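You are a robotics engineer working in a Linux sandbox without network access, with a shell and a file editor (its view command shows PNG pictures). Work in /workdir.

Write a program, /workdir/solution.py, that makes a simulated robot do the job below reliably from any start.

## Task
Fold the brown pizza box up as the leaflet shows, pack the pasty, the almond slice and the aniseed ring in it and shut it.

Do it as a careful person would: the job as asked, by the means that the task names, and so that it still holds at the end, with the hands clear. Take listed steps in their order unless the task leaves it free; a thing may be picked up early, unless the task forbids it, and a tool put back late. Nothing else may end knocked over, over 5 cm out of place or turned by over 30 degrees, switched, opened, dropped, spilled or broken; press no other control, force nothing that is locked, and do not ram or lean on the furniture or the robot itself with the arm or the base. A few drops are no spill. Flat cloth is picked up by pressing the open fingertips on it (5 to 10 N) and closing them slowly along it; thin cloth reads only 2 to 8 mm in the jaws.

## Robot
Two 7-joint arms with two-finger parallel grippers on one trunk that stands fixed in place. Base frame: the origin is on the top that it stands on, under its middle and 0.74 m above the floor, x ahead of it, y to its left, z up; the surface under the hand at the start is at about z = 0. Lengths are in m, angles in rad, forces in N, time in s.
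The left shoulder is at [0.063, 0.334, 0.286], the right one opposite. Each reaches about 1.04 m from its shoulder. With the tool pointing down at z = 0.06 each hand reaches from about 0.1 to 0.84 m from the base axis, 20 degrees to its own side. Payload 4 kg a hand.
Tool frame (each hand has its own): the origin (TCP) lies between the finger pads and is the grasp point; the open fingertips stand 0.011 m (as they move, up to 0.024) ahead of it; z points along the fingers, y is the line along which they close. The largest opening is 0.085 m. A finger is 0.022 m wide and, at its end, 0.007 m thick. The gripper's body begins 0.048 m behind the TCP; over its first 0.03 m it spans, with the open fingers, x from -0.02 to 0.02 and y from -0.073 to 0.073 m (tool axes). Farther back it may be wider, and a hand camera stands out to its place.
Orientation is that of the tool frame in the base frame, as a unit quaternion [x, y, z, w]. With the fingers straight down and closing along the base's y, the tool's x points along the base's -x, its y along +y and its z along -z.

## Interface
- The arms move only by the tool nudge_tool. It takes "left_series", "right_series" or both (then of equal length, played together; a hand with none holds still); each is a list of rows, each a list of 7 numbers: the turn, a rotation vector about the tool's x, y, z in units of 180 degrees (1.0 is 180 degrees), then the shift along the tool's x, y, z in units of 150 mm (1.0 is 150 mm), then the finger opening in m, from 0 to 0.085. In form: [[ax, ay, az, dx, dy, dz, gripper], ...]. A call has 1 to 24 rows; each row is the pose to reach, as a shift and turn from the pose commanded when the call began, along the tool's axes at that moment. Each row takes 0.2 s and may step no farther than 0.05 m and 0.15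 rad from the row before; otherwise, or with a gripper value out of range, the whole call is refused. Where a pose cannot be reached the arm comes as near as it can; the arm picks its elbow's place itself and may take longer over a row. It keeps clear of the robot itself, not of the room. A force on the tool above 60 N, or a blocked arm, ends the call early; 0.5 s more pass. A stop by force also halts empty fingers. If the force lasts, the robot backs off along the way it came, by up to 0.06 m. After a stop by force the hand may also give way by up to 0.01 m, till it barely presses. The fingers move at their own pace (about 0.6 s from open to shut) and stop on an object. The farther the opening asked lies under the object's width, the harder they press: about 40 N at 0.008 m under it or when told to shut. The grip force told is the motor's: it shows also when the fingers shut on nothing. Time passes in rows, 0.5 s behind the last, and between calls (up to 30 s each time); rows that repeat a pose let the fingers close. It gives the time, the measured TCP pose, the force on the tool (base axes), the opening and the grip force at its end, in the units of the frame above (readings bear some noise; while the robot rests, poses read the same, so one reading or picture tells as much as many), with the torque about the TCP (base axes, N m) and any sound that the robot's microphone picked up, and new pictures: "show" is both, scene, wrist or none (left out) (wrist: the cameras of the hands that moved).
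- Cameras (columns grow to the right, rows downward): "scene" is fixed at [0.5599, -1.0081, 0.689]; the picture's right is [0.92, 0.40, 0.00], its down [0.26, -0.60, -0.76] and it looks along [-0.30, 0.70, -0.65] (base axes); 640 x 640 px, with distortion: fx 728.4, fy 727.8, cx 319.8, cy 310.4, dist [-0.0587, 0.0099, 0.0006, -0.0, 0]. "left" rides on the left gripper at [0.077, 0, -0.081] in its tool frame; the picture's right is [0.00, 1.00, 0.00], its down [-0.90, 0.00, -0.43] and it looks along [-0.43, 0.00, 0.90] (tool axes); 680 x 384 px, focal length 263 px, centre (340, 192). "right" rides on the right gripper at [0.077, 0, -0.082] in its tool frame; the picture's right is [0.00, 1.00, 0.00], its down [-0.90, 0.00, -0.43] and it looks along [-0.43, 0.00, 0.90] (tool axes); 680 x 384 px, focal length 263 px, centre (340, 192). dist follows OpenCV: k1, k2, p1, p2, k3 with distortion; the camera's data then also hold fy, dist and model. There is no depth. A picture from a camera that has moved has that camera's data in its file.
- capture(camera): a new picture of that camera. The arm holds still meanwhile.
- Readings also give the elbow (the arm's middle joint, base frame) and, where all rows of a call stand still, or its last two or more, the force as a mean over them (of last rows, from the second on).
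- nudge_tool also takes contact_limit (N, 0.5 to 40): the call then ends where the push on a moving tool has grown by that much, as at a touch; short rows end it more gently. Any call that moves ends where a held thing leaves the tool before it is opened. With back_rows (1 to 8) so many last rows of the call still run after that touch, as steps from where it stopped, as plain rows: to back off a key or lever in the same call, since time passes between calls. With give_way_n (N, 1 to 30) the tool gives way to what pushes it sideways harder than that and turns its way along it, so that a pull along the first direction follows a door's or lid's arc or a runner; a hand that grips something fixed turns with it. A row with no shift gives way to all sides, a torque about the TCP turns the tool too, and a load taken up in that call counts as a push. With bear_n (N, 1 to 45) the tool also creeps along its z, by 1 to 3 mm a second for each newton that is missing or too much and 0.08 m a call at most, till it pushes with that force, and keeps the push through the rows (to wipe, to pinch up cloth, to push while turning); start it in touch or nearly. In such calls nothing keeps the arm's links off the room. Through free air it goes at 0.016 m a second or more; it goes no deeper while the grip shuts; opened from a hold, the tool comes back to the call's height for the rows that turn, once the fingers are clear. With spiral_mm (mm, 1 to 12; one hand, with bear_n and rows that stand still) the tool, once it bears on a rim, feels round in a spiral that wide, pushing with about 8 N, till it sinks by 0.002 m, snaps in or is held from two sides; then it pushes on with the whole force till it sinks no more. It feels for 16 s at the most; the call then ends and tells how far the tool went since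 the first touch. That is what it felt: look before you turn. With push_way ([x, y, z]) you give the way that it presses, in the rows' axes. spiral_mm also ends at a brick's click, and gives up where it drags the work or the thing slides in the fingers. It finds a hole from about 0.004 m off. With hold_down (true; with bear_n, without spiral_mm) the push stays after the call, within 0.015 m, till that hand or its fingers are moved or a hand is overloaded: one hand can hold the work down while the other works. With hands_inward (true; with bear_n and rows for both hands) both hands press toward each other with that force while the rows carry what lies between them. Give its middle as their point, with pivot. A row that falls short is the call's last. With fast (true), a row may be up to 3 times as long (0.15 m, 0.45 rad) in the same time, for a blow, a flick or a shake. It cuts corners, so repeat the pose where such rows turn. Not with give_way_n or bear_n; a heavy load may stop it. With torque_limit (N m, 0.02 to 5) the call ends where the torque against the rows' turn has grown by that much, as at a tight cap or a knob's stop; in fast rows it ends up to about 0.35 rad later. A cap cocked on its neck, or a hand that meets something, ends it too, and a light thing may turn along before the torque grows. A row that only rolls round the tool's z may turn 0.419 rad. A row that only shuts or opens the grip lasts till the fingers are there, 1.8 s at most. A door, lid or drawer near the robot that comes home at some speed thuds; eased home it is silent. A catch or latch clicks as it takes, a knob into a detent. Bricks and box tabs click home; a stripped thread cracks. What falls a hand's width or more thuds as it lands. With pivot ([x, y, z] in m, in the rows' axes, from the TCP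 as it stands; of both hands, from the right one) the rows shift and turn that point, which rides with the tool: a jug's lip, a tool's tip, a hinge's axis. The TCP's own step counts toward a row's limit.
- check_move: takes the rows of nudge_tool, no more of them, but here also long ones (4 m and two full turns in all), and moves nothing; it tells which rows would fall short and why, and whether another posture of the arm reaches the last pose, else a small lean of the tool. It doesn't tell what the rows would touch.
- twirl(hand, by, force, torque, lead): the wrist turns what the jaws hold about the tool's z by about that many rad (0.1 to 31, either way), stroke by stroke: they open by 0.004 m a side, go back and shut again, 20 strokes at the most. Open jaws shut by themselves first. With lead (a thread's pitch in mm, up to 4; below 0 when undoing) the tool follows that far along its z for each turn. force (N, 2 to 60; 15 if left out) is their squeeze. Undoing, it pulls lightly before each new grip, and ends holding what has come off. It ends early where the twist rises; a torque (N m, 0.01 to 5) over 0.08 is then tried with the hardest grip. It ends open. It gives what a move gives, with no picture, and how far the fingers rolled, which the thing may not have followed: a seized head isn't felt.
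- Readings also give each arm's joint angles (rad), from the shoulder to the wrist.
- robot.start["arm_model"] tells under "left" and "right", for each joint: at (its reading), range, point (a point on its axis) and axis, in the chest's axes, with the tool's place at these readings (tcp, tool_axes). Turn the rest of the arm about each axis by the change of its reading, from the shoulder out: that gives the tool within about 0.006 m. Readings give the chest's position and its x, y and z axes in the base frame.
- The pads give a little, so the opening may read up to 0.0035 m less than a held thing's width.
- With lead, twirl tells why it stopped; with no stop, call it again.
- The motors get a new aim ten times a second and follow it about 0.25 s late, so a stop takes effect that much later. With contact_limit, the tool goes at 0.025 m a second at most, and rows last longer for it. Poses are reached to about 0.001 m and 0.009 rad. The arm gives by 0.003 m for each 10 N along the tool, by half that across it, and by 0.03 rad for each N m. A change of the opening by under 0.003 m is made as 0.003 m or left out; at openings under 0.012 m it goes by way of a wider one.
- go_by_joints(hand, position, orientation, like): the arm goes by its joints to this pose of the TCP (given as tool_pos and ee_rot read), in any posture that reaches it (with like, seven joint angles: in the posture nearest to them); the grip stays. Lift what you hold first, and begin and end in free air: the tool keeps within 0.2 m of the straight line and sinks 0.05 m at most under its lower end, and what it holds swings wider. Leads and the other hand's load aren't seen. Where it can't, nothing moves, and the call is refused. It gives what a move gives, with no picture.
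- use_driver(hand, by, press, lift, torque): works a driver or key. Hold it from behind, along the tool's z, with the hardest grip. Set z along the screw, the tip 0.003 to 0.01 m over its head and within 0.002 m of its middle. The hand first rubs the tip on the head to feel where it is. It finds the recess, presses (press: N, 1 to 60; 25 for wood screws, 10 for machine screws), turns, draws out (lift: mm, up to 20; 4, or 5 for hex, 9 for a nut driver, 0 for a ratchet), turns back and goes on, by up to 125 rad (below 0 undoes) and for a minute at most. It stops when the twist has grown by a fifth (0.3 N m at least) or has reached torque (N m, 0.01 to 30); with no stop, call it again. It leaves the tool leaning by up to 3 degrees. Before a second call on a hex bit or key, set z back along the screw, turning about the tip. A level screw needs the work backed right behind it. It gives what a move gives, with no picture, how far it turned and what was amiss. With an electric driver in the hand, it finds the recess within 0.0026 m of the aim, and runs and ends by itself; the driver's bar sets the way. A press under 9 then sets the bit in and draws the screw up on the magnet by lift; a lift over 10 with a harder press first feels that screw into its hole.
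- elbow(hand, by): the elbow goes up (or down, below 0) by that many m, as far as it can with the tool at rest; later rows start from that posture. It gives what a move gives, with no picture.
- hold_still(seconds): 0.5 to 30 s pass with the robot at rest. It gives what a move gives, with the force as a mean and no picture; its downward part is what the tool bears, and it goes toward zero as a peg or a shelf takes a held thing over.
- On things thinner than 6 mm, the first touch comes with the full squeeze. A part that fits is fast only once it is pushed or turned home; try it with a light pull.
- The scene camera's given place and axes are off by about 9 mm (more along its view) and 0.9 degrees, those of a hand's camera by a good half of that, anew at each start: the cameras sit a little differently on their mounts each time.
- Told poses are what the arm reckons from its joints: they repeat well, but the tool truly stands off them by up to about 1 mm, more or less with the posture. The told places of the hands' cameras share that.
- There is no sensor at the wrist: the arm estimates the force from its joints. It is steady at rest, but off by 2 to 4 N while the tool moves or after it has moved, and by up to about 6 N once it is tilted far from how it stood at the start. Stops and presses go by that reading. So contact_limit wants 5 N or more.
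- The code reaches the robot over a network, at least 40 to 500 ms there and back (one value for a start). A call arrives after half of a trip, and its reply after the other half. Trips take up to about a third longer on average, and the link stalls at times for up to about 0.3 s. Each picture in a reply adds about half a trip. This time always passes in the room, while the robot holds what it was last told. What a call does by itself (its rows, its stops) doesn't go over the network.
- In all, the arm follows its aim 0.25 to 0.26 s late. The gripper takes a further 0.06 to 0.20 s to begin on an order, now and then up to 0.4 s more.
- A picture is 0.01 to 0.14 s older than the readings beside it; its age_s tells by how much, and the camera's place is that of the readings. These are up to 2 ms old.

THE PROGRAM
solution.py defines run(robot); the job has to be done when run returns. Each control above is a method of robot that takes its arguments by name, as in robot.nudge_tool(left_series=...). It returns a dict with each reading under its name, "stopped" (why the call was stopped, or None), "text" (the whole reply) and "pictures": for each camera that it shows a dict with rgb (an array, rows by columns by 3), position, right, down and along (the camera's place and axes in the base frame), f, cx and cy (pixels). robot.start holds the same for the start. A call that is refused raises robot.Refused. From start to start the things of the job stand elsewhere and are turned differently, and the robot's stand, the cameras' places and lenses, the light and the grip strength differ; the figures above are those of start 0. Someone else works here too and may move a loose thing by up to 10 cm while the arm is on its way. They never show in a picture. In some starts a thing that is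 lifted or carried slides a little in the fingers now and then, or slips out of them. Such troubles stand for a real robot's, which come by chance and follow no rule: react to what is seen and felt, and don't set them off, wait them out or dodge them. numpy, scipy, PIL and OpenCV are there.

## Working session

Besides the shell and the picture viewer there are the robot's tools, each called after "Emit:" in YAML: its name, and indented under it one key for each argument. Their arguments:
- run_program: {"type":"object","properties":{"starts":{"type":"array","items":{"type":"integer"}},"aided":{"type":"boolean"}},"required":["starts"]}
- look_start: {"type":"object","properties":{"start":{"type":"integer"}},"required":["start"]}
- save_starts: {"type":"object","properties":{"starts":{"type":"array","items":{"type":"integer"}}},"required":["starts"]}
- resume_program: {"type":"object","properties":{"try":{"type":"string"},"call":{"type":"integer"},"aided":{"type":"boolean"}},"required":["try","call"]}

Start 0 reads:
t: 0.0
left_tool_pos: [0.5415, -0.0459, 0.3113]
left_ee_rot: [0.001, 1.0, 0.0, 0.0]
left_ft_force: [0.0, 0.0, 0.0]
left_moment: [0.0, 0.0, 0.0]
left_finger_gap: 0.0853
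left_finger_force: 0.1
left_joint angles: [0.641, 0.791, -0.065, 0.658, 0.047, 1.693, 2.463]
left_elbow: [0.303, 0.1561, 0.5818]
right_tool_pos: [0.4364, -0.6129, 0.2346]
right_ee_rot: [0.0, 1.0, 0.0, 0.0]
right_ft_force: [0.0, 0.0, 0.0]
right_moment: [0.0, 0.0, 0.0]
right_finger_gap: 0.0853
right_finger_force: 0.1
right_joint angles: [-0.438, 0.449, 0.316, 1.532, -0.147, 1.183, -2.361]
right_elbow: [0.225, -0.4131, 0.6638]
chest position: [0.0001, -0.0001, 0.2859]
chest axes: [[1.0, 0.0, 0.0], [0.0, 1.0, 0.0], [0.0, 0.0, 1.0]]
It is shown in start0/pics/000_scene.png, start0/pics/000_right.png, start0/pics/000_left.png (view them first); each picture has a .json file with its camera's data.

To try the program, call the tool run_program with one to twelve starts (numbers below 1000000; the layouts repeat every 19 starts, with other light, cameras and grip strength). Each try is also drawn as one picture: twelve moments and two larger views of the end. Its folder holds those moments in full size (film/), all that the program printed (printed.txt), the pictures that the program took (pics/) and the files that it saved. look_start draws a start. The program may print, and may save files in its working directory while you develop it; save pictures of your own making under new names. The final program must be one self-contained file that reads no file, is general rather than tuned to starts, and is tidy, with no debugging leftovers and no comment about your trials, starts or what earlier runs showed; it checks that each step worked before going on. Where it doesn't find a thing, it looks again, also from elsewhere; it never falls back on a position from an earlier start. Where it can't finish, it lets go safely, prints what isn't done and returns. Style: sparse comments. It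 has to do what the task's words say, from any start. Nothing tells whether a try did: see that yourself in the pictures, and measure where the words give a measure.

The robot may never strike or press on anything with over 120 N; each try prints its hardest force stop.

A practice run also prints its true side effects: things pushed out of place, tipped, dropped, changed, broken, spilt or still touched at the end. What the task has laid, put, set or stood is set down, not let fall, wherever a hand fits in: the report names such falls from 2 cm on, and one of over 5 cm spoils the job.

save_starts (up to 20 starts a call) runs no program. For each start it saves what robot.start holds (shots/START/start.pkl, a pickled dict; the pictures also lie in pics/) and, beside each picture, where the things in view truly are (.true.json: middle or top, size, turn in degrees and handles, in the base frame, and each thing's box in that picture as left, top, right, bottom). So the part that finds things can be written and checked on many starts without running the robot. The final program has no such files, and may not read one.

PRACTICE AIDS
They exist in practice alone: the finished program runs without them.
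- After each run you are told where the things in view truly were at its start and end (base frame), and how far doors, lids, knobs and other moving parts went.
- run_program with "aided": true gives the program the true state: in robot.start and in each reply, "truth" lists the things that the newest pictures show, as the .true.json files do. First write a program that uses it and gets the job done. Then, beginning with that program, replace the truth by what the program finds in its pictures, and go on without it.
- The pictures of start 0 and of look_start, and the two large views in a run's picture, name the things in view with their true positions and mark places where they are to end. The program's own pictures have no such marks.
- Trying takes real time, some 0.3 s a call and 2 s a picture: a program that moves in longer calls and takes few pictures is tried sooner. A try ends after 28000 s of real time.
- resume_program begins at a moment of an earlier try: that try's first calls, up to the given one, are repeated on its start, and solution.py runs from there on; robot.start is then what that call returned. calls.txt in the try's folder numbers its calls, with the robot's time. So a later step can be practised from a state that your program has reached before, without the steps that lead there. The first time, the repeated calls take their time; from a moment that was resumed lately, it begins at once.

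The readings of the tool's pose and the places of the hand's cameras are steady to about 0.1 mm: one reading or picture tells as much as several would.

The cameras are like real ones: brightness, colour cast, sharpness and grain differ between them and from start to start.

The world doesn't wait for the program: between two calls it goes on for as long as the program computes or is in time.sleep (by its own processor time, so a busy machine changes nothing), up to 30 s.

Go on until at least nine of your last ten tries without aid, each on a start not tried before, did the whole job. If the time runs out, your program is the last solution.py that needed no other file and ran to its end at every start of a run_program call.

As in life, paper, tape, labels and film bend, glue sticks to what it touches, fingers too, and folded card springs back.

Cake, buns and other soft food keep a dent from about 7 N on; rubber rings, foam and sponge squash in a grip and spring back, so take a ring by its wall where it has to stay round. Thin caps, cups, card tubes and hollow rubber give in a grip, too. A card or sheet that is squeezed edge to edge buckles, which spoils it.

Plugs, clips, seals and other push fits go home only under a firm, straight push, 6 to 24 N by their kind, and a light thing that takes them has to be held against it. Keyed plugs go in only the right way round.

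```bash
cd /workdir; ls -laR . | head -50; for f in start0/pics/*.json; do echo $f; cat $f; echo; done; nproc; free -g; python3 -c "import cv2,scipy,numpy;print(cv2.__version__,scipy.__version__,numpy.__version__)"
```

```text
.:
total 16
drwxr-xr-x  4 agent agent 4096 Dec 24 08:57 .
drwxr-xr-x 22 root  root  4096 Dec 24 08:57 ..
drwxr-xr-x  2 agent agent 4096 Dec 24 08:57 pics
drwxr-xr-x  3 agent agent 4096 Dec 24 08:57 start0

./pics:
total 8
drwxr-xr-x 2 agent agent 4096 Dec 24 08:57 .
drwxr-xr-x 4 agent agent 4096 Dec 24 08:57 ..

./start0:
total 12
drwxr-xr-x 3 agent agent 4096 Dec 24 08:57 .
drwxr-xr-x 4 agent agent 4096 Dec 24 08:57 ..
drwxr-xr-x 2 agent agent 4096 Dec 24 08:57 pics

./start0/pics:
total 1356
drwxr-xr-x 2 agent agent   4096 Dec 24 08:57 .
drwxr-xr-x 3 agent agent   4096 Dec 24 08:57 ..
-rw-r--r-- 1 agent agent    198 Jan  1  1970 000_left.json
-rw-r--r-- 1 agent agent 330276 Jan  1  1970 000_left.png
-rw-r--r-- 1 agent agent    194 Jan  1  1970 000_right.json
-rw-r--r-- 1 agent agent 415672 Jan  1  1970 000_right.png
-rw-r--r-- 1 agent agent    273 Jan  1  1970 000_scene.json
-rw-r--r-- 1 agent agent 617424 Jan  1  1970 000_scene.png
start0/pics/000_left.json
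{"position": [0.4656, -0.0455, 0.3917], "right": [0.0007, 1.0, -0.0001], "down": [0.9021, -0.0005, 0.4314], "along": [0.4314, -0.0003, -0.9021], "f": 262.6, "cx": 340.0, "cy": 192.0, "age_s": 0.091}
start0/pics/000_right.json
{"position": [0.3603, -0.6121, 0.3167], "right": [-0.0006, 1.0, 0.0005], "down": [0.9023, 0.0003, 0.431], "along": [0.431, 0.0007, -0.9023], "f": 262.6, "cx": 340.0, "cy": 192.0, "age_s": 0.098}
start0/pics/000_scene.json
{"position": [0.5599, -1.0081, 0.689], "right": [0.9175, 0.3977, 0.0], "down": [0.2587, -0.5968, -0.7595], "along": [-0.3021, 0.6969, -0.6505], "f": 728.4, "cx": 319.8, "cy": 310.4, "fy": 727.8, "dist": [-0.0587, 0.0099, 0.0006, -0.0, 0], "model": "radial", "age_s": 0.096}
2
               total        used        free      shared  buff/cache   available
Mem:               3           0           3           0           0           3
Swap:              0           0           0
4.12.0 1.16.1 2.3.5
```

View /workdir/start0/pics/000_scene.png

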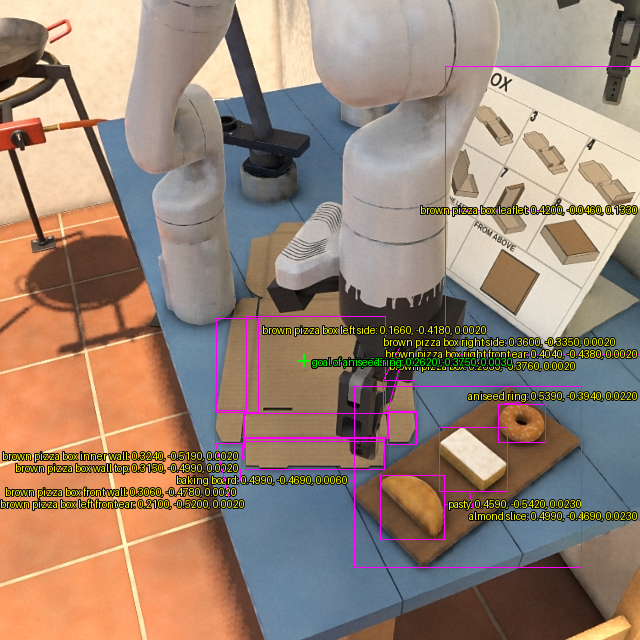

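View /workdir/start0/pics/000_right.png

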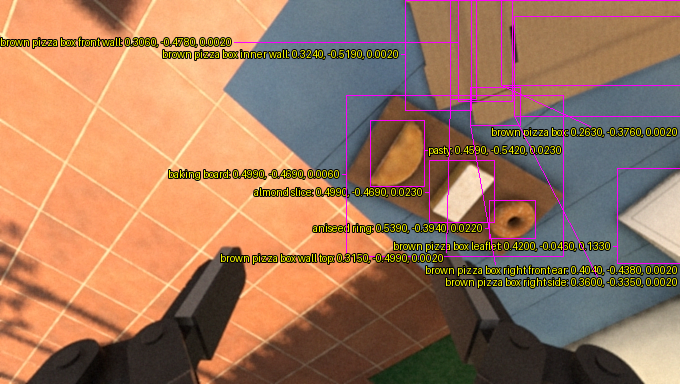

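View /workdir/start0/pics/000_left.png

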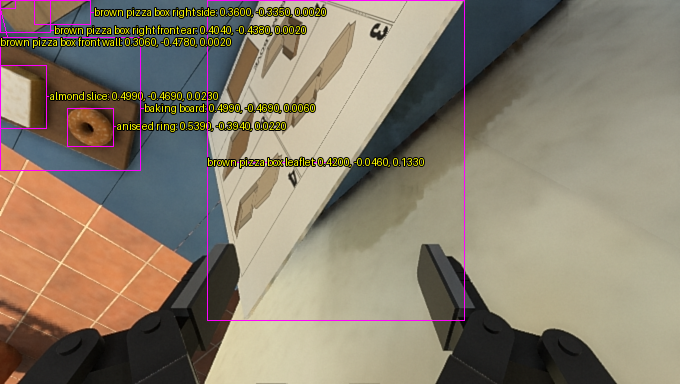

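Emit:
save_starts:
  starts: [0,1,2,3,4,5,6,7,8,9,10,11,12,13,14,15,16,17,18]

```text
shots/0: start.pkl, pics/000_scene.true.json, pics/000_right.true.json, pics/000_left.true.json
shots/1: start.pkl, pics/000_scene.true.json, pics/000_right.true.json, pics/000_left.true.json
shots/2: start.pkl, pics/000_scene.true.json, pics/000_right.true.json, pics/000_left.true.json
shots/3: start.pkl, pics/000_scene.true.json, pics/000_right.true.json, pics/000_left.true.json
shots/4: start.pkl, pics/000_scene.true.json, pics/000_right.true.json, pics/000_left.true.json
shots/5: start.pkl, pics/000_scene.true.json, pics/000_right.true.json, pics/000_left.true.json
shots/6: start.pkl, pics/000_scene.true.json, pics/000_right.true.json, pics/000_left.true.json
shots/7: start.pkl, pics/000_scene.true.json, pics/000_right.true.json, pics/000_left.true.json
shots/8: start.pkl, pics/000_scene.true.json, pics/000_right.true.json, pics/000_left.true.json
shots/9: start.pkl, pics/000_scene.true.json, pics/000_right.true.json, pics/000_left.true.json
shots/10: start.pkl, pics/000_scene.true.json, pics/000_right.true.json, pics/000_left.true.json
shots/11: start.pkl, pics/000_scene.true.json, pics/000_right.true.json, pics/000_left.true.json
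shots/12: start.pkl, pics/000_scene.true.json, pics/000_right.true.json, pics/000_left.true.json
shots/13: start.pkl, pics/000_scene.true.json, pics/000_right.true.json, pics/000_left.true.json
shots/14: start.pkl, pics/000_scene.true.json, pics/000_right.true.json, pics/000_left.true.json
shots/15: start.pkl, pics/000_scene.true.json, pics/000_right.true.json, pics/000_left.true.json
shots/16: start.pkl, pics/000_scene.true.json, pics/000_right.true.json, pics/000_left.true.json
shots/17: start.pkl, pics/000_scene.true.json, pics/000_right.true.json, pics/000_left.true.json
shots/18: start.pkl, pics/000_scene.true.json, pics/000_right.true.json, pics/000_left.true.json
```

```bash
cd /workdir; ls -R shots/0; cat shots/0/pics/000_scene.true.json; python3 -c "
import pickle
d=pickle.load(open('shots/0/start.pkl','rb'))
for k,v in d.items():
    if k=='pictures':
        for c,p in v.items(): print(c,{a:(b if a!='rgb' else b.shape) for a,b in p.items()})
    else: print(k,repr(v))
"
python3 -c "
import pickle,numpy as np,cv2
ims=[]
for s in range(19):
    d=pickle.load(open(f'shots/{s}/start.pkl','rb'))
    im=d['pictures']['scene']['rgb'][:,:,::-1].copy()
    cv2.putText(im,str(s),(10,40),0,1.3,(0,0,255),3)
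    ims.append(im)
ims.append(ims[0]*0)
for k in range(0,20,6):
    sub=ims[k:k+6]
    while len(sub)<6: sub.append(ims[0]*0)
    cv2.imwrite(f'pics/m{k//6}.png',np.vstack([np.hstack(sub[:3]),np.hstack(sub[3:])]))
"
```

```text
shots/0:
pics
start.pkl

shots/0/pics:
000_left.json
000_left.png
000_left.true.json
000_right.json
000_right.png
000_right.true.json
000_scene.json
000_scene.png
000_scene.true.json
{"time_s": 0.0, "things": [{"name": "brown pizza box", "centre": [0.263, -0.376, 0.002], "size": [0.173, 0.183, 0.003], "yaw": 23.0, "tilt": 0, "foot_top_z": [0.0, 0.003], "box": [246, 316, 385, 413]}, {"name": "pasty", "centre": [0.459, -0.542, 0.023], "size": [0.084, 0.037, 0.022], "yaw": -28.0, "tilt": 0, "foot_top_z": [0.012, 0.034], "box": [380, 475, 444, 539]}, {"name": "brown pizza box inside", "top": [0.262, -0.375, 0.003], "size": [0.146, 0.146], "yaw": 23.0}, {"name": "almond slice", "centre": [0.499, -0.469, 0.023], "size": [0.07, 0.038, 0.022], "yaw": -28.0, "tilt": 0, "foot_top_z": [0.012, 0.034], "box": [439, 427, 507, 491]}, {"name": "aniseed ring", "centre": [0.539, -0.394, 0.022], "size": [0.054, 0.051, 0.02], "yaw": -28.0, "tilt": 0, "foot_top_z": [0.012, 0.032], "box": [498, 404, 545, 442]}, {"name": "brown pizza box leaflet", "centre": [0.42, -0.046, 0.133], "size": [0.42, 0.193, 0.265], "yaw": -32.0, "tilt": 0, "foot_top_z": [0.0, 0.265], "box": [445, 66, 656, 354]}, {"name": "brown pizza box inner wall", "centre": [0.324, -0.519, 0.002], "handles": [[0.328, -0.529, 0.002]], "moves": "turns", "axis": [-0.92, -0.39, 0.0], "pivot": [0.316, -0.502, 0.002], "now": 0.0, "shut_open": [90.0, 0.0], "box": [245, 441, 384, 469]}, {"name": "baking board", "centre": [0.499, -0.469, 0.006], "size": [0.115, 0.26, 0.012], "yaw": -28.0, "tilt": 0, "foot_top_z":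 [0.0, 0.012], "box": [354, 386, 581, 567]}, {"name": "brown pizza box wall top", "centre": [0.315, -0.499, 0.002], "moves": "turns", "axis": [-0.92, -0.39, 0.0], "pivot": [0.314, -0.495, 0.002], "now": 0.0, "shut_open": [90.0, 0.0], "box": [245, 437, 384, 441]}, {"name": "brown pizza box right front ear", "centre": [0.404, -0.438, 0.002], "handles": [[0.407, -0.455, 0.002]], "moves": "turns", "axis": [-0.92, -0.39, 0.0], "pivot": [0.395, -0.416, 0.002], "now": 0.0, "shut_open": [90.0, 0.0], "box": [387, 411, 416, 444]}, {"name": "brown pizza box front wall", "centre": [0.306, -0.478, 0.002], "moves": "turns", "axis": [-0.92, -0.39, 0.0], "pivot": [0.299, -0.46, 0.002], "now": -0.0, "shut_open": [90.0, 0.0], "box": [243, 413, 388, 438]}, {"name": "brown pizza box left front ear", "centre": [0.21, -0.52, 0.002], "handles": [[0.224, -0.533, 0.002]], "moves": "turns", "axis": [-0.92, -0.39, 0.0], "pivot": [0.2, -0.499, 0.002], "now": 0.0, "shut_open": [90.0, 0.0], "box": [215, 410, 244, 443]}, {"name": "brown pizza box right side", "centre": [0.36, -0.335, 0.002], "moves": "turns", "axis": [0.39, -0.92, 0.0], "pivot": [0.342, -0.342, 0.002], "now": 0.0, "shut_open": [90.0, 0.0], "box": [383, 380, 415, 412]}, {"name": "brown pizza box left side", "centre": [0.166, -0.418, 0.002], "moves": "turns", "axis": [-0.39, 0.92, 0.0], "pivot": [0.183, -0.41, 0.002], "now": 0.0, "shut_open": [90.0, 0.0], "box": [216, 318, 258, 412]}]}stopped None
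text 't: 0.0\nleft_tool_pos: [0.5415, -0.0459, 0.3113]\nleft_ee_rot: [0.001, 1.0, 0.0, 0.0]\nleft_ft_force: [0.0, 0.0, 0.0]\nleft_moment: [0.0, 0.0, 0.0]\nleft_finger_gap: 0.0853\nleft_finger_force: 0.1\nleft_joint angles: [0.641, 0.791, -0.065, 0.658, 0.047, 1.693, 2.463]\nleft_elbow: [0.303, 0.1561, 0.5818]\nright_tool_pos: [0.4364, -0.6129, 0.2346]\nright_ee_rot: [0.0, 1.0, 0.0, 0.0]\nright_ft_force: [0.0, 0.0, 0.0]\nright_moment: [0.0, 0.0, 0.0]\nright_finger_gap: 0.0853\nright_finger_force: 0.1\nright_joint angles: [-0.438, 0.449, 0.316, 1.532, -0.147, 1.183, -2.361]\nright_elbow: [0.225, -0.4131, 0.6638]\nchest position: [0.0001, -0.0001, 0.2859]\nchest axes: [[1.0, 0.0, 0.0], [0.0, 1.0, 0.0], [0.0, 0.0, 1.0]]'
t 0.0
left_tool_pos [0.5415, -0.0459, 0.3113]
left_ee_rot [0.001, 1.0, 0.0, 0.0]
left_ft_force [0.0, 0.0, 0.0]
left_moment [0.0, 0.0, 0.0]
left_finger_gap 0.0853
left_finger_force 0.1
left_joint angles [0.641, 0.791, -0.065, 0.658, 0.047, 1.693, 2.463]
left_elbow [0.303, 0.1561, 0.5818]
right_tool_pos [0.4364, -0.6129, 0.2346]
right_ee_rot [0.0, 1.0, 0.0, 0.0]
right_ft_force [0.0, 0.0, 0.0]
right_moment [0.0, 0.0, 0.0]
right_finger_gap 0.0853
right_finger_force 0.1
right_joint angles [-0.438, 0.449, 0.316, 1.532, -0.147, 1.183, -2.361]
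right_elbow [0.225, -0.4131, 0.6638]
chest position [0.0001, -0.0001, 0.2859]
chest axes [[1.0, 0.0, 0.0], [0.0, 1.0, 0.0], [0.0, 0.0, 1.0]]
scene {'position': array([ 0.5599, -1.0081,  0.689 ]), 'right': array([0.9175, 0.3977, 0.    ]), 'down': array([ 0.2587, -0.5968, -0.7595]), 'along': array([-0.3021,  0.6969, -0.6505]), 'f': 728.4, 'cx': 319.8, 'cy': 310.4, 'fy': 727.8, 'dist': array([-0.0587,  0.0099,  0.0006, -0.    ,  0.    ]), 'model': 'radial', 'age_s': 0.096, 'rgb': (640, 640, 3)}
right {'position': array([ 0.3603, -0.6121,  0.3167]), 'right': array([-6.e-04,  1.e+00,  5.e-04]), 'down': array([9.023e-01, 3.000e-04, 4.310e-01]), 'along': array([ 4.310e-01,  7.000e-04, -9.023e-01]), 'f': 262.6, 'cx': 340.0, 'cy': 192.0, 'age_s': 0.098, 'rgb': (384, 680, 3)}
left {'position': array([ 0.4656, -0.0455,  0.3917]), 'right': array([ 7.e-04,  1.e+00, -1.e-04]), 'down': array([ 9.021e-01, -5.000e-04,  4.314e-01]), 'along': array([ 4.314e-01, -3.000e-04, -9.021e-01]), 'f': 262.6, 'cx': 340.0, 'cy': 192.0, 'age_s': 0.091, 'rgb': (384, 680, 3)}
arm_model {'left': {'at': [0.64054, 0.79098, -0.06475, 0.65816, 0.04677, 1.69245, 2.46214], 'range': [[-3.05433, 3.05433], [-2.19911, 2.19911], [-3.05433, 3.05433], [0.03491, 2.53073], [-3.05433, 3.05433], [-2.04204, 2.04204], [-3.05433, 3.05433]], 'point': [[0.06, 0.33, -0.1283], [0.0632, 0.3343, 0.0], [0.187, 0.25, 0.148], [0.3029, 0.1557, 0.2962], [0.4596, 0.0206, 0.3219], [0.5412, -0.0457, 0.3349], [0.5412, -0.0459, 0.1674]], 'axis': [[0.0, 0.0, -1.0], [0.5977, 0.8017, 0.0], [0.5701, -0.425, 0.7031], [0.6329, 0.7728, -0.046], [0.7714, -0.6245, 0.1222], [0.6292, 0.7773, 0.0003], [0.0008, -0.0003, -1.0]], 'slides': [False, False, False, False, False, False, False], 'tcp': [0.5414, -0.0459, 0.0254], 'tool_axes': [[-1.0, 0.0011, -0.0008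], [0.0011, 1.0, -0.0003], [0.0008, -0.0003, -1.0]]}, 'right': {'at': [-0.43808, 0.4489, 0.31538, 1.53292, -0.14661, 1.18264, -2.36178], 'range': [[-3.05433, 3.05433], [-2.19911, 2.19911], [-3.05433, 3.05433], [0.03491, 2.53073], [-3.05433, 3.05433], [-2.04204, 2.04204], [-3.05433, 3.05433]], 'point': [[0.06, -0.33, -0.1283], [0.0577, -0.3349, 0.0], [0.1377, -0.3794, 0.1896], [0.2246, -0.4134, 0.3782], [0.366, -0.5443, 0.2985], [0.4359, -0.6131, 0.2585], [0.4361, -0.6129, 0.091]], 'axis': [[0.0, 0.0, 1.0], [0.4242, 0.9056, 0.0], [-0.393, 0.1841, -0.9009], [0.6563, 0.7424, -0.1346], [-0.6584, 0.6507, 0.3782], [0.7031, 0.7111, 0.0005], [-0.0006, -0.0002, 1.0]], 'slides': [False, False, False, False, False, False, False], 'tcp': [0.4362, -0.6129, -0.051], 'tool_axes': [[-1.0, -0.0001, -0.0006], [-0.0001, 1.0, 0.0002], [0.0006, 0.0002, -1.0]]}}
```

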